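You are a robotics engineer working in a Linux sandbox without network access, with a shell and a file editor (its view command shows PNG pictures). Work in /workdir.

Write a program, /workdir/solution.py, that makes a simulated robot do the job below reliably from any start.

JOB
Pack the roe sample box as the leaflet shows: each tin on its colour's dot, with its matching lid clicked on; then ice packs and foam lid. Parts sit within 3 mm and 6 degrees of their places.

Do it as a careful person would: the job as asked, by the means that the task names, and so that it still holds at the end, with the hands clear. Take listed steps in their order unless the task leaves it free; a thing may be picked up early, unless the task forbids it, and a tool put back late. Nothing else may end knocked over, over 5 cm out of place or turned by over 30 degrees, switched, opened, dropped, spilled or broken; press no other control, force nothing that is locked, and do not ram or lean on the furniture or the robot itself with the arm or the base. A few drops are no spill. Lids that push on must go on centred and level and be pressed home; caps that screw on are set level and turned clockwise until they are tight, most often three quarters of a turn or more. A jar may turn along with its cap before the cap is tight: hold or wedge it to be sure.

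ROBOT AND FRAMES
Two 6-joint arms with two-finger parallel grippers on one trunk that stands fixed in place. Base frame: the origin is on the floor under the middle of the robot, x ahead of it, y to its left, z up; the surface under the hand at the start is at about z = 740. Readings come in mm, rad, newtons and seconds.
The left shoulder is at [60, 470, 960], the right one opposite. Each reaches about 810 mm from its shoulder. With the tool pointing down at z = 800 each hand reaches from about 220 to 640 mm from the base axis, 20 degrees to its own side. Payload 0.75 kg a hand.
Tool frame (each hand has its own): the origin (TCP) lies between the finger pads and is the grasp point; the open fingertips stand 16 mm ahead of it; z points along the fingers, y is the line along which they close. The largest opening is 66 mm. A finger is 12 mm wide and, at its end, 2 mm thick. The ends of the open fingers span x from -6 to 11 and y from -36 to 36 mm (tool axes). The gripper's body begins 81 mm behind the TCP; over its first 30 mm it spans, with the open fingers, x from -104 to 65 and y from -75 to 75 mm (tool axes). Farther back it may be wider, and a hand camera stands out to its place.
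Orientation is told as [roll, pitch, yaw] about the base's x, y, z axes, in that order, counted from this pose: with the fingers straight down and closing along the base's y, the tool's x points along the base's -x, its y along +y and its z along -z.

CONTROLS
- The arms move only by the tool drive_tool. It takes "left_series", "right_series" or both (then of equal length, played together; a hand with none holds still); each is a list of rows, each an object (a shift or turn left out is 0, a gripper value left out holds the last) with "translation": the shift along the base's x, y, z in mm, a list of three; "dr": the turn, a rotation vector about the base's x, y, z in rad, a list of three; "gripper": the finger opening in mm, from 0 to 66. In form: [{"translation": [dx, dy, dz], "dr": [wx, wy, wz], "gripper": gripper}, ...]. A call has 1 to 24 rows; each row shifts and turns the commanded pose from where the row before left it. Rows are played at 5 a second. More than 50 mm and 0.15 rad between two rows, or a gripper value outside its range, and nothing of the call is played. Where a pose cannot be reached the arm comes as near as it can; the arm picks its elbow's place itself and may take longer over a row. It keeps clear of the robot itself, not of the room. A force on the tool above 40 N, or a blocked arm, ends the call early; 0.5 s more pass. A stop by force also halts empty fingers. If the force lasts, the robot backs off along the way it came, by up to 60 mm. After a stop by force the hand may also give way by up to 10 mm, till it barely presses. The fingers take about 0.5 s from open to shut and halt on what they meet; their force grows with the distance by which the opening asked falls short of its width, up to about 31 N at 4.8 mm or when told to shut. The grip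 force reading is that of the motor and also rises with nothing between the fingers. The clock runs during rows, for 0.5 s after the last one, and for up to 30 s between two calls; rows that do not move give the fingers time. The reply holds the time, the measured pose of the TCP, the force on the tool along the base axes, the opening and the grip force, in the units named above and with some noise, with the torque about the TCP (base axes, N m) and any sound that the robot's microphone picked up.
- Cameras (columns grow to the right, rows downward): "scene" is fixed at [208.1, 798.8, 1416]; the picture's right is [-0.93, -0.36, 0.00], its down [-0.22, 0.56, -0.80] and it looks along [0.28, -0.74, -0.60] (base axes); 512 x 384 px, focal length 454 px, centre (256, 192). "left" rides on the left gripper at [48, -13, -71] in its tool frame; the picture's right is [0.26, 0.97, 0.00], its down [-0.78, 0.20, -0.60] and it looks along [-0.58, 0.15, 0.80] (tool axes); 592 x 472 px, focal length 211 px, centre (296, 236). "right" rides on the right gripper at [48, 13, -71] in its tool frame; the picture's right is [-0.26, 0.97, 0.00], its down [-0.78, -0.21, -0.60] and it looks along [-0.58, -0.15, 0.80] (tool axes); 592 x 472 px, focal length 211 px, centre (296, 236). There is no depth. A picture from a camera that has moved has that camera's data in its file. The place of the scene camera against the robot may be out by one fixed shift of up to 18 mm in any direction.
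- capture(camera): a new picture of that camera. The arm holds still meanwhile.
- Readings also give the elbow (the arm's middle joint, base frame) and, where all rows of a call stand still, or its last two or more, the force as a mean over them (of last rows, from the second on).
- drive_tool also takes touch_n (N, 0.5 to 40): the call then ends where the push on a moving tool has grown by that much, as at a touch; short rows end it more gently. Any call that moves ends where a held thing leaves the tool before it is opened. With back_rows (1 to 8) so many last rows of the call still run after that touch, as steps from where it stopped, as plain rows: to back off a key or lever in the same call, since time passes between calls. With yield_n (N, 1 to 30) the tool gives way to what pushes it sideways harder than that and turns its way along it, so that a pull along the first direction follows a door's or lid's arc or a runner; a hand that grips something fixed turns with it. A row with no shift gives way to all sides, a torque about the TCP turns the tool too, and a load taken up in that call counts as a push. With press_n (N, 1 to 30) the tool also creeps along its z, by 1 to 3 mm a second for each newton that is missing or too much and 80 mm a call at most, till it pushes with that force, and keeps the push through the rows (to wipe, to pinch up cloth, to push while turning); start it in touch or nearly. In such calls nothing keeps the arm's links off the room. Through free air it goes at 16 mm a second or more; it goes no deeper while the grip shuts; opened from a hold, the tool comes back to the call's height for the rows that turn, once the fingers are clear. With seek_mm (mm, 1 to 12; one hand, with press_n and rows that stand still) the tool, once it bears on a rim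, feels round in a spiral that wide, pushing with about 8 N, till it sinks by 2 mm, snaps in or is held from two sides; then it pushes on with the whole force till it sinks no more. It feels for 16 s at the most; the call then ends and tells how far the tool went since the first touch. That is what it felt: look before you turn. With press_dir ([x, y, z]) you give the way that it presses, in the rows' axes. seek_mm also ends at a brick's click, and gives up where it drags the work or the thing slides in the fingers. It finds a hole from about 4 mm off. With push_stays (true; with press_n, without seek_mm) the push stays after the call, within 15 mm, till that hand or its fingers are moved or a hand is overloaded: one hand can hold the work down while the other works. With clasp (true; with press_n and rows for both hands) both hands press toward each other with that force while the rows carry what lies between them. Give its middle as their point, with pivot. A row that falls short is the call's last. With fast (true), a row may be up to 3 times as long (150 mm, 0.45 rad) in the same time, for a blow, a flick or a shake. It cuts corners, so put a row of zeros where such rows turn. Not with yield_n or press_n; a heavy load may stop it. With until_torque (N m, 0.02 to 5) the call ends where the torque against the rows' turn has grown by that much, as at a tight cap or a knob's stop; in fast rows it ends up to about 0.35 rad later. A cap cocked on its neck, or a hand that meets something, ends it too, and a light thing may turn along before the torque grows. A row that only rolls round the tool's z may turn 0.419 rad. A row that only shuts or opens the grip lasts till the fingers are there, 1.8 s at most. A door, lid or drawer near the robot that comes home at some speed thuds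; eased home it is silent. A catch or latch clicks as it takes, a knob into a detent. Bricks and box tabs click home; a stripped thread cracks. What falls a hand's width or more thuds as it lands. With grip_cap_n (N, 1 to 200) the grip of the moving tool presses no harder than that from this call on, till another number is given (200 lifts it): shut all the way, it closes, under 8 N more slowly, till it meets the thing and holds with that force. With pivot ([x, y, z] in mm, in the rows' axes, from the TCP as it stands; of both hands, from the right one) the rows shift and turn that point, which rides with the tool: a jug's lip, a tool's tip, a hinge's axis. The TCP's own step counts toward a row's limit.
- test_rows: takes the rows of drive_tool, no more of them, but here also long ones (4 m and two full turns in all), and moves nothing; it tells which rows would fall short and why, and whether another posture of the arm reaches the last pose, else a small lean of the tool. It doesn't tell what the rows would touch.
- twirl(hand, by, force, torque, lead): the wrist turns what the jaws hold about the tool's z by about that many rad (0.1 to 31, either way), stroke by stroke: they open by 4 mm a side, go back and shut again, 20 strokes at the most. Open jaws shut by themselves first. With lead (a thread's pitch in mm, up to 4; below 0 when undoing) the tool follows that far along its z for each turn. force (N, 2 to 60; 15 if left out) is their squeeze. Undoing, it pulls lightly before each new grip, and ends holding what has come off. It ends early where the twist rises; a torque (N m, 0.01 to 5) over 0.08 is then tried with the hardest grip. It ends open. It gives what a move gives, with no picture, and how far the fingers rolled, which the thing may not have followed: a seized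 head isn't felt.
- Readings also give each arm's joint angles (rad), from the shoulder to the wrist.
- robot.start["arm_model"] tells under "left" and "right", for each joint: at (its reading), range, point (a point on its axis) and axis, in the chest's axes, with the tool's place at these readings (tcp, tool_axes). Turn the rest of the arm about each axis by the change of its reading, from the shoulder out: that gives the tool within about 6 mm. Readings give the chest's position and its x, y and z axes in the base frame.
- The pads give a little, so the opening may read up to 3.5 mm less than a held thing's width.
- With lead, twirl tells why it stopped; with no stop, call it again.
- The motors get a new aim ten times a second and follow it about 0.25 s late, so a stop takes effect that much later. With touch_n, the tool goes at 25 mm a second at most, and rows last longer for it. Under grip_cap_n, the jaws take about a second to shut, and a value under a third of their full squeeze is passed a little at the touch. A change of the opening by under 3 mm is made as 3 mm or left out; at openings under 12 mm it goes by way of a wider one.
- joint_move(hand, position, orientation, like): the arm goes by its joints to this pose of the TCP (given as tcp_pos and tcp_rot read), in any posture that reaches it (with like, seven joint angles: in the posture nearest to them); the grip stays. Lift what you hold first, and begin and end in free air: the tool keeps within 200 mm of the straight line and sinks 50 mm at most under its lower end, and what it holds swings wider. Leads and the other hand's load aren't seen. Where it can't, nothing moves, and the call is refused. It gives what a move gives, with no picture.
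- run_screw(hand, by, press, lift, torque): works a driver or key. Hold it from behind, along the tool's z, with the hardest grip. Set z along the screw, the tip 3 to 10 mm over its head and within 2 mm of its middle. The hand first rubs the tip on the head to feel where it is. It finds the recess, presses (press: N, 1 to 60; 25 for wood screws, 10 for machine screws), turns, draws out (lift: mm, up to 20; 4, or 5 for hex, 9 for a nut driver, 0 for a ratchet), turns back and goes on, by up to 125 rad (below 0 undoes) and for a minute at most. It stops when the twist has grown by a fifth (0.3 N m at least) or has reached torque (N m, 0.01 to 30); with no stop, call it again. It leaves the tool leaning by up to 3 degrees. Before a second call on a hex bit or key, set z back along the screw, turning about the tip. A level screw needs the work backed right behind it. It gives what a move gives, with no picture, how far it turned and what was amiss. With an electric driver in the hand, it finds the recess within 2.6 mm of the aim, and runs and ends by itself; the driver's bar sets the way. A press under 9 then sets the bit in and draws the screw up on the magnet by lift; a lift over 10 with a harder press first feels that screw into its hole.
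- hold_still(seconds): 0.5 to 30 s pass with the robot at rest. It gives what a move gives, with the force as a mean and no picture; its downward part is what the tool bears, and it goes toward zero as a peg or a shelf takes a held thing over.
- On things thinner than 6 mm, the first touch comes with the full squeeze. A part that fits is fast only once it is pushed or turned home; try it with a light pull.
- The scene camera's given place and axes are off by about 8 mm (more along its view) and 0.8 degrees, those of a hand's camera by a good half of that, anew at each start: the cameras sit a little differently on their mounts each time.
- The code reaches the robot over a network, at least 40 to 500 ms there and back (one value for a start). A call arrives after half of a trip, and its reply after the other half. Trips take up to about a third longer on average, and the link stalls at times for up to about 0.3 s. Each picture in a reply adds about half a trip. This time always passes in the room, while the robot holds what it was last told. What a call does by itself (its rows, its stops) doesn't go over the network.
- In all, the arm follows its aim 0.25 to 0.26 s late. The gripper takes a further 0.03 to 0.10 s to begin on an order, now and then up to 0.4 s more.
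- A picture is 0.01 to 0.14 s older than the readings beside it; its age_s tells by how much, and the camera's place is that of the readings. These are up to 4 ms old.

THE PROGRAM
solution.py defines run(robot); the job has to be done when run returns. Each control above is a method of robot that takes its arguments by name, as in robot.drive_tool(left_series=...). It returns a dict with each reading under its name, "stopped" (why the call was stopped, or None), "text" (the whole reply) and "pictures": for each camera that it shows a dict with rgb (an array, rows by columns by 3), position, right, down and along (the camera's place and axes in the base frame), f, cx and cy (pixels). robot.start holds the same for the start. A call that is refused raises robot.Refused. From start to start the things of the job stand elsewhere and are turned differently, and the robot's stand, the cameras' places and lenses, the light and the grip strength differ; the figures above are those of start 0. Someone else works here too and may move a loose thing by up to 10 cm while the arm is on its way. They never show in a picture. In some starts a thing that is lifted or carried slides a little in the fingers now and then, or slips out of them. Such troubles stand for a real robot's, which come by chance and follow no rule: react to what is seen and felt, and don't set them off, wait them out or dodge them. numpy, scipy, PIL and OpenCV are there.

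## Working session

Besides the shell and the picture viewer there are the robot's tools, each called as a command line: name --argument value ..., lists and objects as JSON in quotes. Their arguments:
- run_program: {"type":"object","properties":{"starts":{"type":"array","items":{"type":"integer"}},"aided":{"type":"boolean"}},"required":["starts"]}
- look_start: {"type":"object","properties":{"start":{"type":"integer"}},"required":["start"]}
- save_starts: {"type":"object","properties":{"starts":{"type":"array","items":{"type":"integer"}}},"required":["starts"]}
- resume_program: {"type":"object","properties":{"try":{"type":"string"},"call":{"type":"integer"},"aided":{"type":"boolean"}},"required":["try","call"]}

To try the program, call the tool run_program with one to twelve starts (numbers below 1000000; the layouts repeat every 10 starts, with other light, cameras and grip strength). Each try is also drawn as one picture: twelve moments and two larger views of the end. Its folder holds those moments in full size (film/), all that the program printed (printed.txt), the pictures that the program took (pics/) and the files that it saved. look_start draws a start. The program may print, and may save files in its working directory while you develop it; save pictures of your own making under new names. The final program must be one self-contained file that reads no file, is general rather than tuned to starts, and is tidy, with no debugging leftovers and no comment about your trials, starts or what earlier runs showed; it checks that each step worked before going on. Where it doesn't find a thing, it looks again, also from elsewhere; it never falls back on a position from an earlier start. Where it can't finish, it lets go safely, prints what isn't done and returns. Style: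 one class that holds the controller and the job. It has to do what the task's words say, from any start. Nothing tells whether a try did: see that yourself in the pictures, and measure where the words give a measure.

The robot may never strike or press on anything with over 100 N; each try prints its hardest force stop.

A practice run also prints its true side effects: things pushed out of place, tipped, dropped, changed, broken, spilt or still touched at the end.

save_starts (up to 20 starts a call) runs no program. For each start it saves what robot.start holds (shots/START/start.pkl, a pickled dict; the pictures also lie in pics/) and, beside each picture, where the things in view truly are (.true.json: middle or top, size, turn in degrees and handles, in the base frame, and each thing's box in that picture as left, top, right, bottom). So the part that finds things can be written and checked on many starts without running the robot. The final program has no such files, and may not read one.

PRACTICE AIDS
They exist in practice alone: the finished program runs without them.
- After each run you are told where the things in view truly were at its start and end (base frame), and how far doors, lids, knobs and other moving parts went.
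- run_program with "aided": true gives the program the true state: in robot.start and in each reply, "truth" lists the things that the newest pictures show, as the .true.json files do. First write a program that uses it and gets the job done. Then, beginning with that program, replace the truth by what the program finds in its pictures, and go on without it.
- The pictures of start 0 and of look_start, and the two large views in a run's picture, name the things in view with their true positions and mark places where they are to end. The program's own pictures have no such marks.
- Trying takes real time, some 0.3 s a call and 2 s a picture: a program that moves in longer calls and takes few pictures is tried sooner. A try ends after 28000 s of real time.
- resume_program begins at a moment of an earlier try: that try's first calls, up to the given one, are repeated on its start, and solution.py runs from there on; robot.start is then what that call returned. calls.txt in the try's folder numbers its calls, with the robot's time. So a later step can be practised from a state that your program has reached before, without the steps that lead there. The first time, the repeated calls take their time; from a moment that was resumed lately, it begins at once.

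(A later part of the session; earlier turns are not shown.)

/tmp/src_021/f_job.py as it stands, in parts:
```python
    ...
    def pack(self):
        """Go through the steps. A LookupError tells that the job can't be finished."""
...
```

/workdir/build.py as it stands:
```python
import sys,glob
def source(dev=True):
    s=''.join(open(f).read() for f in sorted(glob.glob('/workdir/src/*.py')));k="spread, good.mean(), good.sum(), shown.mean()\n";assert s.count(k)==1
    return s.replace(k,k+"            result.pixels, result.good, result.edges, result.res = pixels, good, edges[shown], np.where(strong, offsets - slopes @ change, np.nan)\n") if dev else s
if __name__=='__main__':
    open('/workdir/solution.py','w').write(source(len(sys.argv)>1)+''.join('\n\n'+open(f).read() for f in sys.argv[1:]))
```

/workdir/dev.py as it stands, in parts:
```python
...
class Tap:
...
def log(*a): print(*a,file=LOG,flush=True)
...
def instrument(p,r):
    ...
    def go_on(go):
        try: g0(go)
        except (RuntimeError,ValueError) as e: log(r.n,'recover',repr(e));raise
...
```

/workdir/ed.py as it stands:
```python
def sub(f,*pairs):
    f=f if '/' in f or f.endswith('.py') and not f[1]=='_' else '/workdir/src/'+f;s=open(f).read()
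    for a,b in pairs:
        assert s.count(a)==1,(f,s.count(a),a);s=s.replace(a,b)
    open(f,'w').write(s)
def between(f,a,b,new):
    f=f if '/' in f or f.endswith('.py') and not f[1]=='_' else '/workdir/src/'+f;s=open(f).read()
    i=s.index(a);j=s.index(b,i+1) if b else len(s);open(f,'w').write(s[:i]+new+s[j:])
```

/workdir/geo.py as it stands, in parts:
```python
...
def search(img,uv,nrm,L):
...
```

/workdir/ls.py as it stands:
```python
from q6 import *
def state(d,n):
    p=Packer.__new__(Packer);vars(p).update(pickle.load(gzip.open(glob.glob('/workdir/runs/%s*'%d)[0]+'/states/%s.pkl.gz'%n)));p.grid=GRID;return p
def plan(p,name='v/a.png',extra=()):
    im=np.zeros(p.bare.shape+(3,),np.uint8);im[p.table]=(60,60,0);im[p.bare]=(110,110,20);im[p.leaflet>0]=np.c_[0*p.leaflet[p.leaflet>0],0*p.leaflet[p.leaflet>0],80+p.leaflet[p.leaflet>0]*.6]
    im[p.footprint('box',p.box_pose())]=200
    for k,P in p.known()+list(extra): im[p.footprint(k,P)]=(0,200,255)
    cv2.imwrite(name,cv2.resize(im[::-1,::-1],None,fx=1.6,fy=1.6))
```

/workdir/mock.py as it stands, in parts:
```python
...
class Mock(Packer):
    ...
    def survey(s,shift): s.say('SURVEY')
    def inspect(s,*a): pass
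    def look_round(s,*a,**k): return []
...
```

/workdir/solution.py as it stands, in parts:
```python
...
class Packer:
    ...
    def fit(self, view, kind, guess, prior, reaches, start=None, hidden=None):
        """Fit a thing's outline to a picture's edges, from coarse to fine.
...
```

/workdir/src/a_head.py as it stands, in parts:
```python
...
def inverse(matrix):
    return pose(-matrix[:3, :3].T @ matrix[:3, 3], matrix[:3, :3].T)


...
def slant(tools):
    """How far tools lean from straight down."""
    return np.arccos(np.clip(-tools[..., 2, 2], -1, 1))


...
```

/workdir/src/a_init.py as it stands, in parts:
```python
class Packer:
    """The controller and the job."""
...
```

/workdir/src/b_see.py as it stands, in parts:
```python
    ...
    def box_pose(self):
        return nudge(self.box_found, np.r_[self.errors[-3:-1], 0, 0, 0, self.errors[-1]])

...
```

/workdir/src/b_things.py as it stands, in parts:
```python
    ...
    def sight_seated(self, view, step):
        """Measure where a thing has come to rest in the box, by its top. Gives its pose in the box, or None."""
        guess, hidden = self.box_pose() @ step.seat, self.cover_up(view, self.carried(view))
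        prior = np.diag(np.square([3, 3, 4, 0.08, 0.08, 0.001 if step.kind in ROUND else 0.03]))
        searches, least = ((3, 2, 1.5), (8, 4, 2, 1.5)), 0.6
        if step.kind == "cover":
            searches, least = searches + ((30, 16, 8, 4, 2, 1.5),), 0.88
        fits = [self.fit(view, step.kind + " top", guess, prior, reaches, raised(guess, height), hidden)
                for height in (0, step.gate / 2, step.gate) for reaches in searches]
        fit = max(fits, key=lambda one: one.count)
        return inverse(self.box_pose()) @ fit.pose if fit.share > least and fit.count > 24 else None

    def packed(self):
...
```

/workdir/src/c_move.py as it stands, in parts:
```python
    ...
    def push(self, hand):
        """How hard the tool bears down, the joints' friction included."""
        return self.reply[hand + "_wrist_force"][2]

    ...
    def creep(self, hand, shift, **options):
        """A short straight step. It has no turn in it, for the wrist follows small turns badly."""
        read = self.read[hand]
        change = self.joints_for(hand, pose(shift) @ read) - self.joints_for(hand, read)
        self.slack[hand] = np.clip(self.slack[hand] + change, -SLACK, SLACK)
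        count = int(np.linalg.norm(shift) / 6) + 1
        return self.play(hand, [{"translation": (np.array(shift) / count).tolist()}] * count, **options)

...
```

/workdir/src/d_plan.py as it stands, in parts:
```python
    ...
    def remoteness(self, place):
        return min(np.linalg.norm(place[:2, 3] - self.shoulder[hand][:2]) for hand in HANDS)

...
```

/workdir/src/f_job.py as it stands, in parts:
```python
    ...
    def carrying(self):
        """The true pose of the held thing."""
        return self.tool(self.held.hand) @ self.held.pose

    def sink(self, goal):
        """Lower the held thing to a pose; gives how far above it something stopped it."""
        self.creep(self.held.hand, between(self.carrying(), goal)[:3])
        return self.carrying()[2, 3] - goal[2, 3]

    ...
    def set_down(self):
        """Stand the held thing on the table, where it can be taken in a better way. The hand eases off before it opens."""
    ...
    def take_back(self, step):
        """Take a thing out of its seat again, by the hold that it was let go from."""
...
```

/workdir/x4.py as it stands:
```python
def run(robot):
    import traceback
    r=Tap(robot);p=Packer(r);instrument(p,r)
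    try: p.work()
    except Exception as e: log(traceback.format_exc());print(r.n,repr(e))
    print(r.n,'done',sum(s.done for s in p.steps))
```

```bash
cd /workdir && cat > /tmp/e.py <<'E'
from ed import sub
sub('f_job.py',
('''        """Lower the held thing to a pose; gives how far above it something stopped it."""
        self.creep(self.held.hand, between(self.carrying(), goal)[:3])
''','''        """Lower the held thing to a pose, unless it bears down hard already. Gives how far above the pose it stays."""
        if self.push(self.held.hand) < 15:
            self.creep(self.held.hand, between(self.carrying(), goal)[:3])
'''))
E
PYTHONPATH=/workdir:$PYTHONPATH python3 /tmp/e.py; cat > x16.py <<'E'
def run(robot):
    import traceback
    r=Tap(robot);p=Packer(r);instrument(p,r)
    try:
        p.survey(0);R=[p.remoteness(p.box_pose()@s.seat) for s in p.steps[:6]];k=int(np.argmin(R));tin,lid=p.steps[k],p.steps[k+6]
        p.steps=[tin];p.pack();p.steps=[tin,lid]
        bo=p.back_off
        def back_off(s):
            log(r.n,'BACK_OFF lean',np.degrees(slant(inverse(p.held.pose))).round());bo(s);log(r.n,'BACK_OFF end',tin.done)
        p.back_off=back_off
        if p.box_pose()[1,3]<-200:
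            globals()['RETRY_SHIFTS']=[(3.5,0),(-3,0),(0,0),(0,0)]
            p.pack()
        else:
            p.take_back(tin);p.set_down();tin.found=tin.seat
            for go in range(9):
                try: p.go_on(go)
                except RuntimeError as e: print(r.n,e)
                print(r.n,go,tin.done,lid.done,p.held and p.held.kind,p.lost and p.lost.kind)
                if p.lost: break
    except Exception as e: log(traceback.format_exc());print(r.n,repr(e))
E
python3 build.py dev.py x16.py
```

```text
(no output)
```

run_program --starts '[44,41]' --aided true

```text
start 44: the program ran to its end; ended at 264 s after 169 calls; force stops 0; side effects: none; picture: runs/059_start44/film.png
truly, at the start (base frame, mm): orange roe tin middle [379.0, 84.0, 757.0], turned -77.0 degrees; orange roe tin middle [514.0, -76.0, 757.0], turned -81.0 degrees; black roe tin middle [590.0, 115.0, 757.0], turned -47.0 degrees; black roe tin middle [647.0, -255.0, 757.0], turned -20.0 degrees; yellow roe tin middle [281.0, 15.0, 757.0], turned 66.0 degrees; yellow roe tin middle [512.0, 206.0, 757.0], turned -132.0 degrees; small ice pack middle [337.0, -241.0, 760.0], turned -93.0 degrees; small ice pack middle [324.0, -401.0, 760.0], turned 39.0 degrees; foam box lid middle [386.0, -681.0, 762.0], turned -80.0 degrees; orange tin lid middle [360.0, 231.0, 746.0], turned 153.0 degrees; orange tin lid middle [276.0, -226.0, 746.0], turned -164.0 degrees; black tin lid middle [575.0, 18.0, 746.0], turned 25.0 degrees; black tin lid middle [291.0, -112.0, 746.0], turned 61.0 degrees; yellow tin lid middle [243.0, 112.0, 746.0], turned -52.0 degrees; yellow tin lid middle [383.0, -19.0, 746.0], turned 120.0 degrees; foam sample box middle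 [495.0, -300.0, 771.0], turned -90.0 degrees
truly, at the end (base frame, mm): orange roe tin middle [379.0, 84.0, 757.0], turned -77.0 degrees; black roe tin middle [590.0, 115.0, 757.0], turned -47.0 degrees; black roe tin middle [647.0, -255.0, 757.0], turned -20.0 degrees; yellow roe tin middle [457.0, -370.0, 771.0], turned 35.0 degrees; yellow roe tin middle [512.0, 206.0, 757.0], turned -132.0 degrees; small ice pack middle [337.0, -241.0, 760.0], turned -93.0 degrees; small ice pack middle [324.0, -401.0, 760.0], turned 39.0 degrees; foam box lid middle [386.0, -681.0, 762.0], turned -80.0 degrees; orange tin lid middle [360.0, 231.0, 746.0], turned 153.0 degrees; orange tin lid middle [276.0, -226.0, 746.0], turned -164.0 degrees; black tin lid middle [575.0, 18.0, 746.0], turned 25.0 degrees; black tin lid middle [291.0, -112.0, 746.0], turned 61.0 degrees; yellow tin lid middle [243.0, 112.0, 746.0], turned -52.0 degrees; yellow tin lid middle [457.0, -370.0, 785.0], turned 44.0 degrees; foam sample box middle [493.0, -300.0, 771.0], turned -90.0 degrees; leaflet middle [800.0, -193.0, 873.0], turned -89.0 degrees
Trying again at step 2: it did not go in

start 41: the program ran to its end; ended at 401 s after 253 calls; force stops 0; side effects: rb lid4 is still touched; picture: runs/059_start41/film.png
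truly, at the start (base frame, mm): orange roe tin middle [572.0, 336.0, 757.0], turned 36.0 degrees; orange roe tin middle [504.0, 60.0, 757.0], turned 20.0 degrees; black roe tin middle [404.0, 102.0, 757.0], turned 63.0 degrees; black roe tin middle [649.0, 134.0, 757.0], turned 110.0 degrees; yellow roe tin middle [462.0, 242.0, 757.0], turned 40.0 degrees; yellow roe tin middle [296.0, -46.0, 757.0], turned -145.0 degrees; small ice pack middle [323.0, -147.0, 760.0], turned -169.0 degrees; small ice pack middle [317.0, -228.0, 760.0], turned -26.0 degrees; foam box lid middle [447.0, -585.0, 762.0], turned 19.0 degrees; orange tin lid middle [274.0, 302.0, 746.0], turned 173.0 degrees; orange tin lid middle [727.0, 253.0, 746.0], turned -35.0 degrees; black tin lid middle [312.0, 210.0, 746.0], turned 11.0 degrees; black tin lid middle [301.0, 88.0, 746.0], turned -60.0 degrees; yellow tin lid middle [477.0, 371.0, 746.0], turned 169.0 degrees; yellow tin lid middle [546.0, 170.0, 746.0], turned 146.0 degrees; foam sample box middle [495.0, -150.0, 771.0], turned -90.0 degrees
truly, at the end (base frame, mm): orange roe tin middle [572.0, 336.0, 757.0], turned 36.0 degrees; orange roe tin middle [504.0, 60.0, 757.0], turned 20.0 degrees; black roe tin middle [404.0, 102.0, 757.0], turned 63.0 degrees; black roe tin middle [649.0, 134.0, 757.0], turned 110.0 degrees; yellow roe tin middle [462.0, 242.0, 757.0], turned 40.0 degrees; yellow roe tin middle [486.0, -391.0, 757.0], turned 171.0 degrees; small ice pack middle [323.0, -147.0, 760.0], turned -169.0 degrees; small ice pack middle [317.0, -228.0, 760.0], turned -26.0 degrees; foam box lid middle [447.0, -585.0, 762.0], turned 19.0 degrees; orange tin lid middle [727.0, 253.0, 746.0], turned -35.0 degrees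; black tin lid middle [301.0, 88.0, 746.0], turned -60.0 degrees; yellow tin lid middle [300.0, -62.0, 746.0], turned 123.0 degrees; yellow tin lid middle [587.0, 80.0, 746.0], turned 139.0 degrees; foam sample box middle [495.0, -151.0, 771.0], turned -90.0 degrees
138 it was not where it had been seen
138 0 True False None None
150 1 True False lid None
160 2 True False None None
173 3 True False lid None
190 4 True False None None
224 it did not sit well
224 5 False False lid None
234 6 False False None None
241 7 True False None None
253 8 True False lid None
```

```bash
cd /workdir && for s in 44 41; do echo == $s; grep -v "learn\|detour\|look_round\|spot_lost (\| sink\|align\|creep" runs/059_start$s/log.txt | cut -c1-150 | tail -n +9| head -50; done
```

```text
== 44
107   insert True
110   sight_seated box 0.92/339 top 0.76/59 [-0.7 -0.   2.5  0.5  1.7  0. ] est-true [-1.3  0.8  2.5]
110 pick 
110   choose_thing lid yellow [384. -17.] right cost 1.8 tilt 10
110 approach right hold 10 op 66 cost 1.8
121   lower True [-0.1  1.3  0.2  0.6 -0.3 -0.8] F[3. 4. 3.] op65.6  
122   pick held [ 2.5 -0.  20.4] op 51.2
122 insert lid [ 70. -35.] right
137   enter_seat False lean 17.1
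137   insert False
137 BACK_OFF lean 30.0
143   sight_seated box 0.94/371 top 0.79/62 [-0.6 -2.4  2.7 -0.3  0.9 -0. ] est-true [-2.7  0.8  2.7]
143 BACK_OFF end True
143 recover RuntimeError('it did not go in')
143 insert lid [ 70. -35.] right
158   enter_seat True lean 0.2
158   insert True
159   play F[-3. -2. -0.] op60.0  heard: snap
161   sight_seated box 0.95/293 top 0.80/120 [ 0.3 -0.5  1.6 -0.3  0.4  0. ] est-true [ 0.3 -0.2  0.6]
161 press True
169   press clicked
== 41
104   insert True
107   sight_seated box 0.87/287 top 0.74/58 [ 0.   0.7  2.1  0.9  1.5 -0. ] est-true [ 0.  -0.2  2.1]
112   lower True [-0.3  0.8 -0.3  0.1 -0.1 -0.3] F[3. 1. 4.] op56.4  
113 set_down 
113   choose_spot [ 485. -390.]
123 pick 
123   choose_thing lid yellow [544. 173.] left cost 24.8 tilt 20
123 approach left hold 20 op 66 cost 24.8
138 approach RAISED RuntimeError('it was not where it had been seen')
138 pick RAISED RuntimeError('it was not where it had been seen')
138 recover RuntimeError('it was not where it had been seen')
138 pick 
138   choose_thing lid yellow [473. 368.] left cost 25.0 tilt 15
138 approach left hold 15 op 66 cost 25.0
149   lower True [ 0.   0.4 -0.3 -0.1 -0.2  0.8] F[ 1. -1.  6.] op66.0  
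150   pick held [ 1.  -0.  20.2] op 51.7
150 set_down 
150   choose_spot [310. -20.]
160 pick 
160   choose_thing lid yellow [313. -23.] right cost 1.7 tilt 5
160 approach right hold 5 op 66 cost 1.7
172   lower True [-1.4  0.6  1.5 -0.2  0.   0.3] F[-0. -1.  5.] op66.0  
173   pick held [ 1.4 -0.  22.1] op 51.3
173 insert lid [ 70. -35.] right
188   enter_seat True lean 0.3
188   insert True
191   sight_seated box 0.87/313 top 0.42/60 None 
193   sight_seated box 0.93/387 top 0.81/121 [  1.   -0.4 -12.5  -0.2  -0.    0. ] est-true [ 0.9 -0.1 -0.5]
195   sight_seated box 0.92/425 top 0.82/123 [  1.   -0.2 -12.8   0.2  -0.4   0. ] est-true [ 1.  -0.1 -0.8]
202   lower True [-0.4  0.3 -1.6 -0.  -0.4 -0.2] F[3. 3. 4.] op59.5  
203 BACK_OFF lean 6.0
208   sight_seated box 0.81/224 top 0.41/18 None 
215   sight_seated box 0.85/236 top 0.35/15 None 
222   sight_seated box 0.84/237 top 0.23/10 None 
224 BACK_OFF end False
224 recover RuntimeError('it did not sit well')
224 set_down 
224   choose_spot [295. -65.]
237   sight_seated box 0.89/346 top 0.18/14 None 
239   sight_seated box 0.92/390 top 0.26/20 None 
241   sight_seated box 0.92/445 top 0.92/72 [ 0.6 -3.  -5.5  1.4  0.7 -0. ] est-true [-28.9 169.3   8.5]
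241 pick 
241   choose_thing lid yellow [298. -60.] right cost 1.7 tilt 5
241 approach right hold 5 op 66 cost 1.7
252   lower True [-0.7 -1.6 -1.1 -0.4  0.2  0.2] F[-4. -4.  4.] op65.6  
253   pick held [-1.6  0.  19.3] op 51.3
```

```bash
cd /workdir && python3 - <<'E'
import glob,re,numpy as np
D={}
for f in glob.glob('runs/04[4-9]*/log.txt')+glob.glob('runs/05[01]*/log.txt'):
    mode=None
    for l in open(f):
        w=l.split()
        if len(w)<3: continue
        if w[1]=='insert' and w[2] not in('True','False','RAISED'): mode=w[2]
        if w[1]=='sight_seated':
            m=re.search(r'top \S+ \[(.*?)\]',l)
            if m:
                d=[float(x) for x in m.group(1).split()];R={'tin':23,'lid':26.5,'pack':35,'cover':120}[mode];D.setdefault(mode,[]).append(d[2]+R*np.radians(np.hypot(d[3],d[4])))
for k,v in D.items(): print(k,len(v),np.sort(v)[:6].round(1),np.median(v).round(1))
E
```

```text
tin 190 [-1.5 -1.4 -1.3 -1.2 -1.2 -1.1] 0.2
lid 186 [0.7 1.  1.  1.  1.  1.1] 1.9
pack 62 [-1.3 -1.  -0.9 -0.8 -0.7 -0.7] 0.0
cover 31 [-0.8 -0.6 -0.5 -0.5 -0.3 -0.3] 0.0
```

```bash
cd /workdir && cat > /tmp/e.py <<'E'
from ed import sub
sub('b_things.py',
('''        """Measure where a thing has come to rest in the box, by its top. Gives its pose in the box, or None."""
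''','''        """Measure where a thing has come to rest in the box, by its top. Gives its pose in the box, or None.

        An empty pocket can look like a sunken tin. Only a lid can truly lie below its seat: when its tin is missing.
        """
'''),
('''        return inverse(self.box_pose()) @ fit.pose if fit.share > least and fit.count > 24 else None
''','''        sunken = step.kind != "lid" and fit.step[2] < -3.5
        return inverse(self.box_pose()) @ fit.pose if fit.share > least and fit.count > 24 and not sunken else None
'''))
E
PYTHONPATH=/workdir:$PYTHONPATH python3 /tmp/e.py; export OMP_NUM_THREADS=1; python3 build.py dev.py x4.py; timeout 100 python3 mock.py s 1 2 4 5 2>&1 | cut -c1-420; python3 build.py; python3 -m pyflakes solution.py; awk 'length>130' solution.py | wc -l; wc -l solution.py; cp solution.py keep/solution_final_c.py; rm -rf keep/src_060; cp -r src keep/src_060
```

```text
multiprocessing.pool.RemoteTraceback: 
"""
Traceback (most recent call last):
  File "/workdir/mock.py", line 59, in one
    try: p.pack();ok='ok'
         ~~~~~~^^
  File "<string>", line 1900, in pack
  File "<string>", line 1886, in go_on
  File "<string>", line 1599, in put_in
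  File "<string>", line 1511, in back_off
  File "<string>", line 912, in look
  File "<string>", line 909, in capture
AttributeError: 'Mock' object has no attribute 'robot'
"""

The above exception was the direct cause of the following exception:

Traceback (most recent call last):
  File "/workdir/mock.py", line 66, in <module>
    for r in Pool(2).imap(one,seeds): print(*r,flush=True)
             ~~~~~~~~~~~~^^^^^^^^^^^
AttributeError: 'Mock' object has no attribute 'robot'
1
1927 solution.py
python3.13: No module named pyflakes
```

```bash
cd /workdir && export OMP_NUM_THREADS=1; sed -i 's/^    def inspect(s,\*a): pass/    def inspect(s,*a): pass\n    def back_off(s,*a): pass/' mock.py; awk 'length>130' solution.py; timeout 120 python3 mock.py s 1 2 4 5 2>&1 | cut -c1-420; cmp solution.py keep/solution_final_c.py
```

```text
        """Go through the steps, past mishaps and fits that come to nothing. A LookupError tells that the job can't be finished."""
1 ok box [ 495. -153.] 14s |Tyr20/2 |Tbr40/4 |Tol45/9 |Tyl20/13 sd |Tyr0/1 |Tol15/13 sd |Tor15/2 |Tbl15/14 sd |Tbr15/2 ! ! |Lyr0/2 |Lor10/2 |Lol25/13 sd |Lor20/2 |Lyl15/13 sd |Lyr5/2 ! |Lbl15/14 sd |Lbr5/2 |Lbl40/18 sd |Lbr10/2 |Pl25/11 |Pr30/14 |Cr10/1
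2 FAIL none was found within reach [('tin', [161.0, 170.0])] box [ 543. -298.] 11s |Tbr0/1 |Tyr20/2 |Tor40/5 |Tbl25/14 sd |Tbr10/2 |Tor36/12 DRAW80 |Tor25/4 SURVEY SURVEY
Trying again at step 8: it did not go in
Trying again at step 13: it did not go in
Trying again at step 6: it did not go in
Trying again at step 6: it did not go in
Trying again at step 10: it did not go in
4 ok box [ 495. -197.] 18s |Tyr20/2 |Tbr20/5 |Tbr35/6 |Tol25/13 sd |Tor10/2 |Tol15/13 sd |Tor15/2 |Tyl40/18 sd |Tyr0/1 |Lor5/2 |Lbr30/11 ! |Lbl20/13 sd |Lbr5/2 |Lyl15/13 sd |Lyr0/2 |Lyl15/13 sd |Lyr5/2 |Lol35/16 sd |Lor15/2 |Pr5/3 ! |Pr38/30 DRAW219 |Pr22/18 |Cr5/1
5 ok box [ 535. -192.] 13s |Tor15/2 |Tor30/5 |Tbl15/13 sd |Tbr20/2 |Tbl15/13 sd |Tbr15/2 |Tyl25/13 sd |Tyr20/2 |Tyl45/20 sd |Tyr20/2 |Lyr15/2 |Lor10/2 |Lyr0/2 |Lbl20/13 sd |Lbr10/2 |Lbl15/13 sd |Lbr20/2 |Lol35/16 sd |Lor20/3 |Pr0/3 |Pr25/5 |Cr15/2
```

```bash
cd /workdir && cat > /tmp/e.py <<'E'
from ed import sub
sub('h_work.py',("Go through the steps, past mishaps and fits that come to nothing. A LookupError tells that the job can't be finished.","Go through the steps, past mishaps and failed fits. A LookupError tells that the job can't be finished."))
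E
PYTHONPATH=/workdir:$PYTHONPATH python3 /tmp/e.py; python3 build.py; awk 'length>130' solution.py | wc -l; python3 -c "import solution"; cp solution.py keep/solution_final_c.py; rm -rf keep/src_060; cp -r src keep/src_060; grep -n "open(\|pickle\|import " solution.py
```

```text
0
6:from collections import Counter
7:from contextlib import suppress
8:from itertools import product
9:from types import SimpleNamespace as Record
11:import cv2
12:import numpy as np
13:from scipy.spatial.transform import Rotation
```

run_program --starts '[61230,62341,63452,64563,65674,66785,67896,68907,69018,70129]'

```text
start 61230: the program ran to its end; ended at 1057 s after 679 calls; force stops 0; side effects: none; picture: runs/060_start61230/film.png
truly, at the start (base frame, mm): orange roe tin middle [610.0, 222.0, 757.0], turned -104.0 degrees; orange roe tin middle [347.0, -46.0, 757.0], turned 19.0 degrees; black roe tin middle [517.0, 229.0, 757.0], turned 9.0 degrees; black roe tin middle [571.0, 125.0, 757.0], turned -61.0 degrees; yellow roe tin middle [627.0, 323.0, 757.0], turned 77.0 degrees; yellow roe tin middle [294.0, 214.0, 757.0], turned -66.0 degrees; small ice pack middle [431.0, 148.0, 760.0], turned -162.0 degrees; small ice pack middle [316.0, -174.0, 760.0], turned -153.0 degrees; foam box lid middle [527.0, -493.0, 762.0], turned -19.0 degrees; orange tin lid middle [480.0, 311.0, 746.0], turned 82.0 degrees; orange tin lid middle [640.0, 421.0, 746.0], turned 80.0 degrees; black tin lid middle [383.0, 262.0, 746.0], turned 75.0 degrees; black tin lid middle [265.0, -90.0, 746.0], turned -14.0 degrees; yellow tin lid middle [307.0, 79.0, 746.0], turned 115.0 degrees; yellow tin lid middle [400.0, 353.0, 746.0], turned -64.0 degrees; foam sample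 box middle [495.0, -100.0, 771.0], turned -90.0 degrees
truly, at the end (base frame, mm): orange roe tin middle [530.0, -28.0, 771.0], turned -132.0 degrees; orange roe tin middle [461.0, -28.0, 771.0], turned 23.0 degrees; black roe tin middle [461.0, -97.0, 771.0], turned -81.0 degrees; black roe tin middle [531.0, -98.0, 771.0], turned -32.0 degrees; yellow roe tin middle [530.0, -168.0, 771.0], turned 174.0 degrees; small ice pack middle [495.0, 24.0, 774.0], turned 180.0 degrees; foam box lid middle [496.0, -98.0, 817.0], turned 90.0 degrees; orange tin lid middle [530.0, -28.0, 785.0], turned -22.0 degrees; orange tin lid middle [461.0, -28.0, 785.0], turned 52.0 degrees; black tin lid middle [531.0, -98.0, 784.0], turned 62.0 degrees; black tin lid middle [461.0, -97.0, 784.0], turned -101.0 degrees; yellow tin lid middle [530.0, -168.0, 784.0], turned 70.0 degrees

start 62341: the program ran to its end; ended at 1661 s after 867 calls; force stops 0; side effects: none; picture: runs/060_start62341/film.png
truly, at the start (base frame, mm): orange roe tin middle [572.0, 336.0, 757.0], turned 36.0 degrees; orange roe tin middle [504.0, 60.0, 757.0], turned 20.0 degrees; black roe tin middle [404.0, 102.0, 757.0], turned 63.0 degrees; black roe tin middle [649.0, 134.0, 757.0], turned 110.0 degrees; yellow roe tin middle [462.0, 242.0, 757.0], turned 40.0 degrees; yellow roe tin middle [296.0, -46.0, 757.0], turned -145.0 degrees; small ice pack middle [323.0, -147.0, 760.0], turned -169.0 degrees; small ice pack middle [317.0, -228.0, 760.0], turned -26.0 degrees; foam box lid middle [447.0, -585.0, 762.0], turned 19.0 degrees; orange tin lid middle [274.0, 302.0, 746.0], turned 173.0 degrees; orange tin lid middle [727.0, 253.0, 746.0], turned -35.0 degrees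; black tin lid middle [312.0, 210.0, 746.0], turned 11.0 degrees; black tin lid middle [301.0, 88.0, 746.0], turned -60.0 degrees; yellow tin lid middle [477.0, 371.0, 746.0], turned 169.0 degrees; yellow tin lid middle [546.0, 170.0, 746.0], turned 146.0 degrees; foam sample box middle [495.0, -150.0, 771.0], turned -90.0 degrees
truly, at the end (base frame, mm): orange roe tin middle [532.0, -77.0, 771.0], turned 99.0 degrees; orange roe tin middle [462.0, -78.0, 771.0], turned -33.0 degrees; black roe tin middle [533.0, -147.0, 771.0], turned 54.0 degrees; yellow roe tin middle [532.0, -218.0, 771.0], turned -20.0 degrees; small ice pack middle [498.0, -269.0, 774.0], turned 180.0 degrees; small ice pack middle [496.0, -26.0, 774.0], turned -180.0 degrees; foam box lid middle [498.0, -148.0, 817.0], turned 90.0 degrees; orange tin lid middle [462.0, -78.0, 784.0], turned -161.0 degrees; orange tin lid middle [532.0, -77.0, 785.0], turned -132.0 degrees; black tin lid middle [462.0, -147.0, 784.0], turned -68.0 degrees; black tin lid middle [533.0, -147.0, 785.0], turned -92.0 degrees; yellow tin lid middle [532.0, -218.0, 784.0], turned 84.0 degrees; foam sample box middle [497.0, -148.0, 771.0], turned -90.0 degrees
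Trying again at step 2: it slipped out of the fingers
Trying again at step 3: it did not go in
Trying again at step 3: it did not go in
Trying again at step 3: it did not go in
Trying again at step 6: it slipped out of the fingers

start 63452: the program ran to its end; ended at 1350 s after 917 calls; force stops 0; side effects: none; picture: runs/060_start63452/film.png
truly, at the start (base frame, mm): orange roe tin middle [620.0, 256.0, 757.0], turned -94.0 degrees; orange roe tin middle [541.0, 173.0, 757.0], turned -134.0 degrees; black roe tin middle [466.0, 371.0, 757.0], turned -11.0 degrees; black roe tin middle [698.0, 243.0, 757.0], turned 52.0 degrees; yellow roe tin middle [534.0, 282.0, 757.0], turned 138.0 degrees; yellow roe tin middle [447.0, 177.0, 757.0], turned 24.0 degrees; small ice pack middle [308.0, -111.0, 760.0], turned -74.0 degrees; small ice pack middle [401.0, -167.0, 760.0], turned 112.0 degrees; foam box lid middle [482.0, -495.0, 762.0], turned -146.0 degrees; orange tin lid middle [364.0, 311.0, 746.0], turned -122.0 degrees; orange tin lid middle [383.0, 23.0, 746.0], turned -105.0 degrees; black tin lid middle [639.0, 405.0, 746.0], turned -14.0 degrees; black tin lid middle [330.0, 143.0, 746.0], turned 87.0 degrees; yellow tin lid middle [447.0, 465.0, 746.0], turned -172.0 degrees; yellow tin lid middle [448.0, 266.0, 746.0], turned -86.0 degrees; foam sample box middle [545.0, -50.0, 771.0], turned -90.0 degrees
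truly, at the end (base frame, mm): black roe tin middle [578.0, -50.0, 771.0], turned 8.0 degrees; yellow roe tin middle [509.0, -120.0, 771.0], turned -89.0 degrees; small ice pack middle [333.0, -104.0, 750.0], turned -55.0 degrees; small ice pack middle [403.0, -166.0, 760.0], turned 110.0 degrees; foam box lid middle [482.0, -495.0, 762.0], turned -146.0 degrees; orange tin lid middle [579.0, 21.0, 785.0], turned -16.0 degrees; orange tin lid middle [509.0, 20.0, 784.0], turned -90.0 degrees; black tin lid middle [578.0, -50.0, 784.0], turned -75.0 degrees; black tin lid middle [508.0, -49.0, 785.0], turned 43.0 degrees; yellow tin lid middle [509.0, -120.0, 785.0], turned 113.0 degrees; yellow tin lid middle [578.0, -121.0, 784.0], turned -143.0 degrees
Trying again at step 4: it was not where it had been seen
Trying again at step 8: it did not go in
Trying again at step 8: it did not go in
Trying again at step 8: it did not go in
Trying again at step 8: it did not go in
Trying again at step 11: it did not go in
Trying again at step 12: it did not go in
Trying again at step 13: it slipped out of the fingers
Trying again at step 13: it slipped out of the fingers
Not packed: ice pack, ice pack, foam lid (it fell where it can't be taken)

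start 64563: the program ran to its end; ended at 1060 s after 718 calls; force stops 0; side effects: none; picture: runs/060_start64563/film.png
truly, at the start (base frame, mm): orange roe tin middle [567.0, 360.0, 757.0], turned -89.0 degrees; orange roe tin middle [643.0, 422.0, 757.0], turned -177.0 degrees; black roe tin middle [495.0, 331.0, 757.0], turned 146.0 degrees; black roe tin middle [731.0, 272.0, 757.0], turned -8.0 degrees; yellow roe tin middle [564.0, 471.0, 757.0], turned 108.0 degrees; yellow roe tin middle [301.0, 168.0, 757.0], turned -118.0 degrees; small ice pack middle [275.0, -104.0, 760.0], turned 105.0 degrees; small ice pack middle [623.0, 6.0, 760.0], turned -85.0 degrees; foam box lid middle [458.0, -408.0, 762.0], turned -131.0 degrees; orange tin lid middle [310.0, 293.0, 746.0], turned 178.0 degrees; orange tin lid middle [329.0, 63.0, 746.0], turned 107.0 degrees; black tin lid middle [350.0, 421.0, 746.0], turned -12.0 degrees; black tin lid middle [400.0, 239.0, 746.0], turned -98.0 degrees; yellow tin lid middle [488.0, 207.0, 746.0], turned 84.0 degrees; yellow tin lid middle [403.0, 339.0, 746.0], turned -21.0 degrees; foam sample box middle [495.0, 0.0, 771.0], turned -90.0 degrees
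truly, at the end (base frame, mm): orange roe tin middle [461.0, 70.0, 771.0], turned -105.0 degrees; orange roe tin middle [530.0, 70.0, 771.0], turned 138.0 degrees; black roe tin middle [460.0, 0.0, 771.0], turned 143.0 degrees; black roe tin middle [530.0, 0.0, 771.0], turned -39.0 degrees; yellow roe tin middle [529.0, -71.0, 771.0], turned -163.0 degrees; small ice pack middle [496.0, 122.0, 774.0], turned -1.0 degrees; foam box lid middle [495.0, -1.0, 817.0], turned 90.0 degrees; orange tin lid middle [530.0, 70.0, 784.0], turned -123.0 degrees; orange tin lid middle [461.0, 70.0, 784.0], turned 122.0 degrees; black tin lid middle [530.0, 0.0, 784.0], turned 33.0 degrees; black tin lid middle [460.0, -1.0, 785.0], turned -99.0 degrees; yellow tin lid middle [529.0, -71.0, 785.0], turned -100.0 degrees
Trying again at step 11: it did not go in
Trying again at step 11: it did not go in
Trying again at step 11: it did not go in

start 65674: the program ran to its end; ended at 1000 s after 701 calls; force stops 0; side effects: none; picture: runs/060_start65674/film.png
truly, at the start (base frame, mm): orange roe tin middle [379.0, 84.0, 757.0], turned -77.0 degrees; orange roe tin middle [514.0, -76.0, 757.0], turned -81.0 degrees; black roe tin middle [590.0, 115.0, 757.0], turned -47.0 degrees; black roe tin middle [647.0, -255.0, 757.0], turned -20.0 degrees; yellow roe tin middle [281.0, 15.0, 757.0], turned 66.0 degrees; yellow roe tin middle [512.0, 206.0, 757.0], turned -132.0 degrees; small ice pack middle [337.0, -241.0, 760.0], turned -93.0 degrees; small ice pack middle [324.0, -401.0, 760.0], turned 39.0 degrees; foam box lid middle [386.0, -681.0, 762.0], turned -80.0 degrees; orange tin lid middle [360.0, 231.0, 746.0], turned 153.0 degrees;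 orange tin lid middle [276.0, -226.0, 746.0], turned -164.0 degrees; black tin lid middle [575.0, 18.0, 746.0], turned 25.0 degrees; black tin lid middle [291.0, -112.0, 746.0], turned 61.0 degrees; yellow tin lid middle [243.0, 112.0, 746.0], turned -52.0 degrees; yellow tin lid middle [383.0, -19.0, 746.0], turned 120.0 degrees; foam sample box middle [495.0, -300.0, 771.0], turned -90.0 degrees
truly, at the end (base frame, mm): orange roe tin middle [531.0, -230.0, 771.0], turned -110.0 degrees; small ice pack middle [495.0, -178.0, 774.0], turned 180.0 degrees; small ice pack middle [496.0, -423.0, 774.0], turned 0.0 degrees; foam box lid middle [496.0, -301.0, 817.0], turned 90.0 degrees; orange tin lid middle [531.0, -230.0, 784.0], turned 79.0 degrees; black tin lid middle [532.0, -300.0, 784.0], turned -49.0 degrees; black tin lid middle [461.0, -301.0, 784.0], turned 31.0 degrees; yellow tin lid middle [461.0, -371.0, 784.0], turned -158.0 degrees; foam sample box middle [496.0, -300.0, 771.0], turned -90.0 degrees
Trying again at step 5: it was not where it had been seen

start 66785: the program ran to its end; ended at 1625 s after 888 calls; force stops 0; side effects: none; picture: runs/060_start66785/film.png
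truly, at the start (base frame, mm): orange roe tin middle [554.0, 190.0, 757.0], turned -128.0 degrees; orange roe tin middle [552.0, 105.0, 757.0], turned 6.0 degrees; black roe tin middle [715.0, 213.0, 757.0], turned 118.0 degrees; black roe tin middle [633.0, 109.0, 757.0], turned -57.0 degrees; yellow roe tin middle [638.0, 297.0, 757.0], turned -99.0 degrees; yellow roe tin middle [552.0, 305.0, 757.0], turned -24.0 degrees; small ice pack middle [318.0, -94.0, 760.0], turned -83.0 degrees; small ice pack middle [397.0, -161.0, 760.0], turned 93.0 degrees; foam box lid middle [510.0, -538.0, 762.0], turned 159.0 degrees; orange tin lid middle [338.0, 179.0, 746.0], turned 107.0 degrees; orange tin lid middle [458.0, 73.0, 746.0], turned -51.0 degrees; black tin lid middle [446.0, 325.0, 746.0], turned 176.0 degrees; black tin lid middle [333.0, 31.0, 746.0], turned -32.0 degrees; yellow tin lid middle [355.0, 309.0, 746.0], turned -107.0 degrees; yellow tin lid middle [443.0, 161.0, 746.0], turned -14.0 degrees; foam sample box middle [545.0, -150.0, 771.0], turned -90.0 degrees
truly, at the end (base frame, mm): black roe tin middle [582.0, -151.0, 771.0], turned 102.0 degrees; yellow roe tin middle [581.0, -221.0, 771.0], turned -54.0 degrees; small ice pack middle [546.0, -273.0, 774.0], turned 180.0 degrees; small ice pack middle [546.0, -28.0, 774.0], turned -1.0 degrees; foam box lid middle [547.0, -151.0, 817.0], turned -90.0 degrees; orange tin lid middle [581.0, -81.0, 784.0], turned 63.0 degrees; orange tin lid middle [512.0, -80.0, 784.0], turned -97.0 degrees; black tin lid middle [582.0, -151.0, 784.0], turned 132.0 degrees; black tin lid middle [511.0, -151.0, 784.0], turned -60.0 degrees; yellow tin lid middle [581.0, -221.0, 784.0], turned -120.0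 degrees; yellow tin lid middle [511.0, -221.0, 784.0], turned -48.0 degrees; foam sample box middle [546.0, -151.0, 771.0], turned -90.0 degrees
Trying again at step 1: it was not where it had been seen
Trying again at step 1: it slipped out of the fingers
Trying again at step 1: it slipped out of the fingers

start 67896: the program ran to its end; ended at 1112 s after 779 calls; force stops 0; side effects: none; picture: runs/060_start67896/film.png
truly, at the start (base frame, mm): orange roe tin middle [352.0, 313.0, 757.0], turned 54.0 degrees; orange roe tin middle [463.0, 479.0, 757.0], turned -164.0 degrees; black roe tin middle [505.0, 383.0, 757.0], turned -14.0 degrees; black roe tin middle [645.0, 216.0, 757.0], turned -13.0 degrees; yellow roe tin middle [617.0, 328.0, 757.0], turned 94.0 degrees; yellow roe tin middle [551.0, 197.0, 757.0], turned -143.0 degrees; small ice pack middle [376.0, -35.0, 760.0], turned 170.0 degrees; small ice pack middle [378.0, -162.0, 760.0], turned -107.0 degrees; foam box lid middle [536.0, -350.0, 762.0], turned 5.0 degrees; orange tin lid middle [397.0, 49.0, 746.0], turned 47.0 degrees; orange tin lid middle [388.0, 156.0, 746.0], turned 31.0 degrees; black tin lid middle [591.0, 417.0, 746.0], turned -34.0 degrees; black tin lid middle [481.0, 294.0, 746.0], turned 150.0 degrees; yellow tin lid middle [344.0, 466.0, 746.0], turned 43.0 degrees; yellow tin lid middle [746.0, 256.0, 746.0], turned -66.0 degrees; foam sample box middle [545.0, -50.0, 771.0], turned -90.0 degrees
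truly, at the end (base frame, mm): orange roe tin middle [580.0, 22.0, 771.0], turned -36.0 degrees; orange roe tin middle [511.0, 22.0, 771.0], turned -164.0 degrees; black roe tin middle [580.0, -49.0, 771.0], turned -135.0 degrees; black roe tin middle [510.0, -48.0, 771.0], turned -105.0 degrees; yellow roe tin middle [581.0, -118.0, 771.0], turned 155.0 degrees; small ice pack middle [545.0, 73.0, 774.0], turned 180.0 degrees; foam box lid middle [544.0, -49.0, 817.0], turned 90.0 degrees; orange tin lid middle [511.0, 22.0, 784.0], turned 48.0 degrees; orange tin lid middle [580.0, 22.0, 785.0], turned 106.0 degrees; black tin lid middle [510.0, -48.0, 784.0], turned -138.0 degrees; black tin lid middle [580.0, -49.0, 784.0], turned 119.0 degrees; yellow tin lid middle [581.0, -118.0, 784.0], turned 159.0 degrees
Trying again at step 8: it did not go in
Trying again at step 10: it did not go in

start 68907: the program ran to its end; ended at 951 s after 690 calls; force stops 0; side effects: none; picture: runs/060_start68907/film.png
truly, at the start (base frame, mm): orange roe tin middle [537.0, 337.0, 757.0], turned -99.0 degrees; orange roe tin middle [578.0, 252.0, 757.0], turned 177.0 degrees; black roe tin middle [504.0, 166.0, 757.0], turned -141.0 degrees; black roe tin middle [678.0, 144.0, 757.0], turned -114.0 degrees; yellow roe tin middle [638.0, 328.0, 757.0], turned -164.0 degrees; yellow roe tin middle [424.0, 469.0, 757.0], turned -125.0 degrees; small ice pack middle [319.0, 120.0, 760.0], turned 176.0 degrees; small ice pack middle [320.0, -67.0, 760.0], turned 79.0 degrees; foam box lid middle [449.0, -442.0, 762.0], turned 123.0 degrees; orange tin lid middle [375.0, 260.0, 746.0], turned 103.0 degrees; orange tin lid middle [425.0, 181.0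, 746.0], turned -9.0 degrees; black tin lid middle [457.0, 339.0, 746.0], turned -83.0 degrees; black tin lid middle [287.0, 196.0, 746.0], turned -51.0 degrees; yellow tin lid middle [303.0, 374.0, 746.0], turned -180.0 degrees; yellow tin lid middle [575.0, 423.0, 746.0], turned 135.0 degrees; foam sample box middle [495.0, -50.0, 771.0], turned -90.0 degrees
truly, at the end (base frame, mm): orange roe tin middle [529.0, 21.0, 771.0], turned -158.0 degrees; black roe tin middle [528.0, -49.0, 771.0], turned -113.0 degrees; black roe tin middle [458.0, -49.0, 771.0], turned -176.0 degrees; yellow roe tin middle [528.0, -120.0, 771.0], turned 113.0 degrees; small ice pack middle [495.0, 73.0, 774.0], turned 180.0 degrees; foam box lid middle [493.0, -50.0, 817.0], turned 90.0 degrees; orange tin lid middle [529.0, 21.0, 785.0], turned 28.0 degrees; orange tin lid middle [459.0, 21.0, 784.0], turned 34.0 degrees; black tin lid middle [458.0, -49.0, 784.0], turned -144.0 degrees; black tin lid middle [528.0, -49.0, 784.0], turned -99.0 degrees; yellow tin lid middle [528.0, -120.0, 784.0], turned -15.0 degrees

start 69018: the program ran to its end; ended at 1199 s after 817 calls; force stops 0; side effects: none; picture: runs/060_start69018/film.png
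truly, at the start (base frame, mm): orange roe tin middle [649.0, 222.0, 757.0], turned 165.0 degrees; orange roe tin middle [421.0, 380.0, 757.0], turned -79.0 degrees; black roe tin middle [771.0, 311.0, 757.0], turned 139.0 degrees; black roe tin middle [516.0, 199.0, 757.0], turned -163.0 degrees; yellow roe tin middle [676.0, 299.0, 757.0], turned 73.0 degrees; yellow roe tin middle [373.0, 301.0, 757.0], turned -89.0 degrees; small ice pack middle [274.0, -95.0, 760.0], turned 88.0 degrees; small ice pack middle [367.0, -79.0, 760.0], turned 93.0 degrees; foam box lid middle [526.0, -467.0, 762.0], turned -84.0 degrees; orange tin lid middle [343.0, 143.0, 746.0], turned 123.0 degrees; orange tin lid middle [511.0, 116.0, 746.0], turned -59.0 degrees; black tin lid middle [295.0, 397.0, 746.0], turned 80.0 degrees; black tin lid middle [291.0, 31.0, 746.0], turned 47.0 degrees; yellow tin lid middle [294.0, 226.0, 746.0], turned -83.0 degrees; yellow tin lid middle [560.0, 276.0, 746.0], turned 179.0 degrees; foam sample box middle [495.0, -100.0, 771.0], turned -90.0 degrees
truly, at the end (base frame, mm): orange roe tin middle [532.0, -27.0, 771.0], turned 138.0 degrees; black roe tin middle [461.0, -97.0, 771.0], turned 145.0 degrees; black roe tin middle [532.0, -97.0, 771.0], turned 168.0 degrees; yellow roe tin middle [461.0, -167.0, 771.0], turned -27.0 degrees; yellow roe tin middle [531.0, -167.0, 771.0], turned -163.0 degrees; small ice pack middle [497.0, 23.0, 774.0], turned 0.0 degrees; small ice pack middle [497.0, -220.0, 774.0], turned 0.0 degrees; foam box lid middle [498.0, -98.0, 817.0], turned -90.0 degrees; orange tin lid middle [532.0, -27.0, 785.0], turned 109.0 degrees; orange tin lid middle [462.0, -27.0, 784.0], turned -33.0 degrees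; black tin lid middle [532.0, -97.0, 784.0], turned 82.0 degrees; black tin lid middle [461.0, -97.0, 784.0], turned 18.0 degrees; yellow tin lid middle [532.0, -167.0, 785.0], turned -112.0 degrees; yellow tin lid middle [461.0, -167.0, 784.0], turned 84.0 degrees
Trying again at step 13: it slipped out of the fingers

start 70129: the program ran to its end; ended at 1230 s after 815 calls; force stops 0; side effects: none; picture: runs/060_start70129/film.png
truly, at the start (base frame, mm): orange roe tin middle [435.0, 111.0, 757.0], turned -158.0 degrees; orange roe tin middle [637.0, 232.0, 757.0], turned -116.0 degrees; black roe tin middle [699.0, 350.0, 757.0], turned -59.0 degrees; black roe tin middle [603.0, 97.0, 757.0], turned 178.0 degrees; yellow roe tin middle [423.0, 319.0, 757.0], turned 157.0 degrees; yellow roe tin middle [675.0, 75.0, 757.0], turned -161.0 degrees; small ice pack middle [361.0, -97.0, 760.0], turned -166.0 degrees; small ice pack middle [365.0, -285.0, 760.0], turned -159.0 degrees; foam box lid middle [527.0, -529.0, 762.0], turned 162.0 degrees; orange tin lid middle [354.0, 3.0, 746.0], turned -60.0 degrees; orange tin lid middle [361.0, 200.0, 746.0], turned 10.0 degrees; black tin lid middle [457.0, 230.0, 746.0], turned -132.0 degrees; black tin lid middle [341.0, 84.0, 746.0], turned -5.0 degrees; yellow tin lid middle [339.0, 347.0, 746.0], turned -58.0 degrees; yellow tin lid middle [521.0, 85.0, 746.0], turned 0.0 degrees; foam sample box middle [545.0, -150.0, 771.0], turned -90.0 degrees
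truly, at the end (base frame, mm): black roe tin middle [579.0, -152.0, 771.0], turned 57.0 degrees; yellow roe tin middle [579.0, -222.0, 771.0], turned 139.0 degrees; small ice pack middle [543.0, -29.0, 774.0], turned -179.0 degrees; small ice pack middle [545.0, -274.0, 774.0], turned -179.0 degrees; foam box lid middle [544.0, -152.0, 817.0], turned -89.0 degrees; orange tin lid middle [508.0, -82.0, 784.0], turned -92.0 degrees; black tin lid middle [579.0, -152.0, 784.0], turned 169.0 degrees; black tin lid middle [508.0, -152.0, 784.0], turned -48.0 degrees; yellow tin lid middle [579.0, -222.0, 784.0], turned -177.0 degrees; yellow tin lid middle [510.0, -221.0, 785.0], turned -60.0 degrees; foam sample box middle [544.0, -152.0, 771.0], turned -90.0 degrees
Trying again at step 11: it did not go in
```

```bash
cd /workdir && cat /tmp/mo.py; python3 /tmp/mo.py 060; for b in 052 053 060; do echo $b; cat runs/${b}_*/printed.txt | sed -E 's/Trying again at step ([0-9]+):/\1/' | awk '{k=($1<=6)?"tin":($1<=12)?"lid":($1<=14)?"pack":"cover"; $1=""; print k,$0}' | sort | uniq -c; done; ls runs/060_start63452/pics | sort -n | grep png | tail -75 | tr '\n' ' '
```

```text
import sys,glob,os,cv2,numpy as np,json
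run=sys.argv[1];tiles=[]
for d in sorted(glob.glob('/workdir/runs/%s_*'%run),key=lambda s:int(s.split('start')[1])):
    P=sorted(glob.glob(d+'/pics/*.png'),key=lambda s:int(os.path.basename(s).split('_')[0]))
    best=None
    for f in P[-30:]:
        im=cv2.imread(f).astype(int);b,g,r=im[...,0],im[...,1],im[...,2]
        J=json.load(open(f[:-4]+'.json'));z=J['position'][2] if 'position' in J else J['pos'][2]
        blue=((b>1.27*g)&(b>1.5*r)&(b>50)).astype(np.uint8)
        n,lab,st,c=cv2.connectedComponentsWithStats(blue);a=sorted(st[1:,4])[::-1]+[0,0]
        warm=((r>1.6*b)&(r>120)).sum()
        s=(a[1]>150)*(warm>4000)*(z+P.index(f))
        if best is None or s>best[0]: best=(s,f)
    im=cv2.imread(best[1]);cv2.putText(im,d.split('start')[1]+' '+os.path.basename(best[1]),(105,22),0,0.8,(0,0,255),2)
    tiles.append(cv2.resize(im[:472,100:500],None,fx=0.75,fy=0.75,interpolation=cv2.INTER_AREA))
while len(tiles)%4: tiles.append(0*tiles[0])
cv2.imwrite('/workdir/v/a.png',np.vstack([np.hstack(tiles[k:k+4]) for k in range(0,len(tiles),4)]))
052
      1 cover  it slipped out of the fingers
      1 cover  packed: yellow tin lid, ice pack, ice pack, foam lid (none was found within reach)
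      1 cover  the right arm did not get there
      4 lid  it did not go in
      1 lid  it was not where it had been seen
      1 pack  it was not where it had been seen
      3 tin  it did not go in
      1 tin  it was not where it had been seen
053
      1 cover  packed: ice pack, ice pack, foam lid (it fell where it can't be taken)
      1 cover  packed: orange tin lid, ice pack, ice pack, foam lid (it does not show in its seat)
      2 lid  it did not click
      9 lid  it did not go in
      8 lid  it does not show in its seat
      2 lid  it was not where it had been seen
      1 pack  it slipped out of the fingers
      2 tin  it did not go in
      3 tin  it slipped out of the fingers
      3 tin  it was not where it had been seen
060
      1 cover  packed: ice pack, ice pack, foam lid (it fell where it can't be taken)
     12 lid  it did not go in
      3 pack  it slipped out of the fingers
      3 tin  it did not go in
      4 tin  it slipped out of the fingers
      3 tin  it was not where it had been seen
758_left.png 760_left.png 766_left.png 778_right.png 780_right.png 782_right.png 788_right.png 790_right.png 794_right.png 798_right.png 800_right.png 801_right.png 805_right.png 807_right.png 809_right.png 813_right.png 817_right.png 819_right.png 823_right.png 832_right.png 834_right.png 837_right.png 847_right.png 849_right.png 851_right.png 853_right.png 859_left.png 862_left.png 865_left.png 875_right.png 877_right.png 879_right.png 881_right.png 883_right.png 885_right.png 887_right.png 889_right.png 892_left.png 895_left.png 897_left.png 899_left.png 901_left.png 903_left.png 905_left.png 908_left.png 910_left.png 912_left.png 914_left.png 916_left.png 918_left.png 920_left.png 922_left.png 925_right.png 927_right.png 929_right.png 931_right.png 933_right.png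 935_right.png 937_right.png 940_right.png 942_right.png 945_right.png 947_right.png 949_right.png 951_right.png 953_right.png 955_right.png 957_right.png 959_right.png 961_right.png 963_right.png 966_right.png 968_right.png 970_right.png 972_right.png 
```

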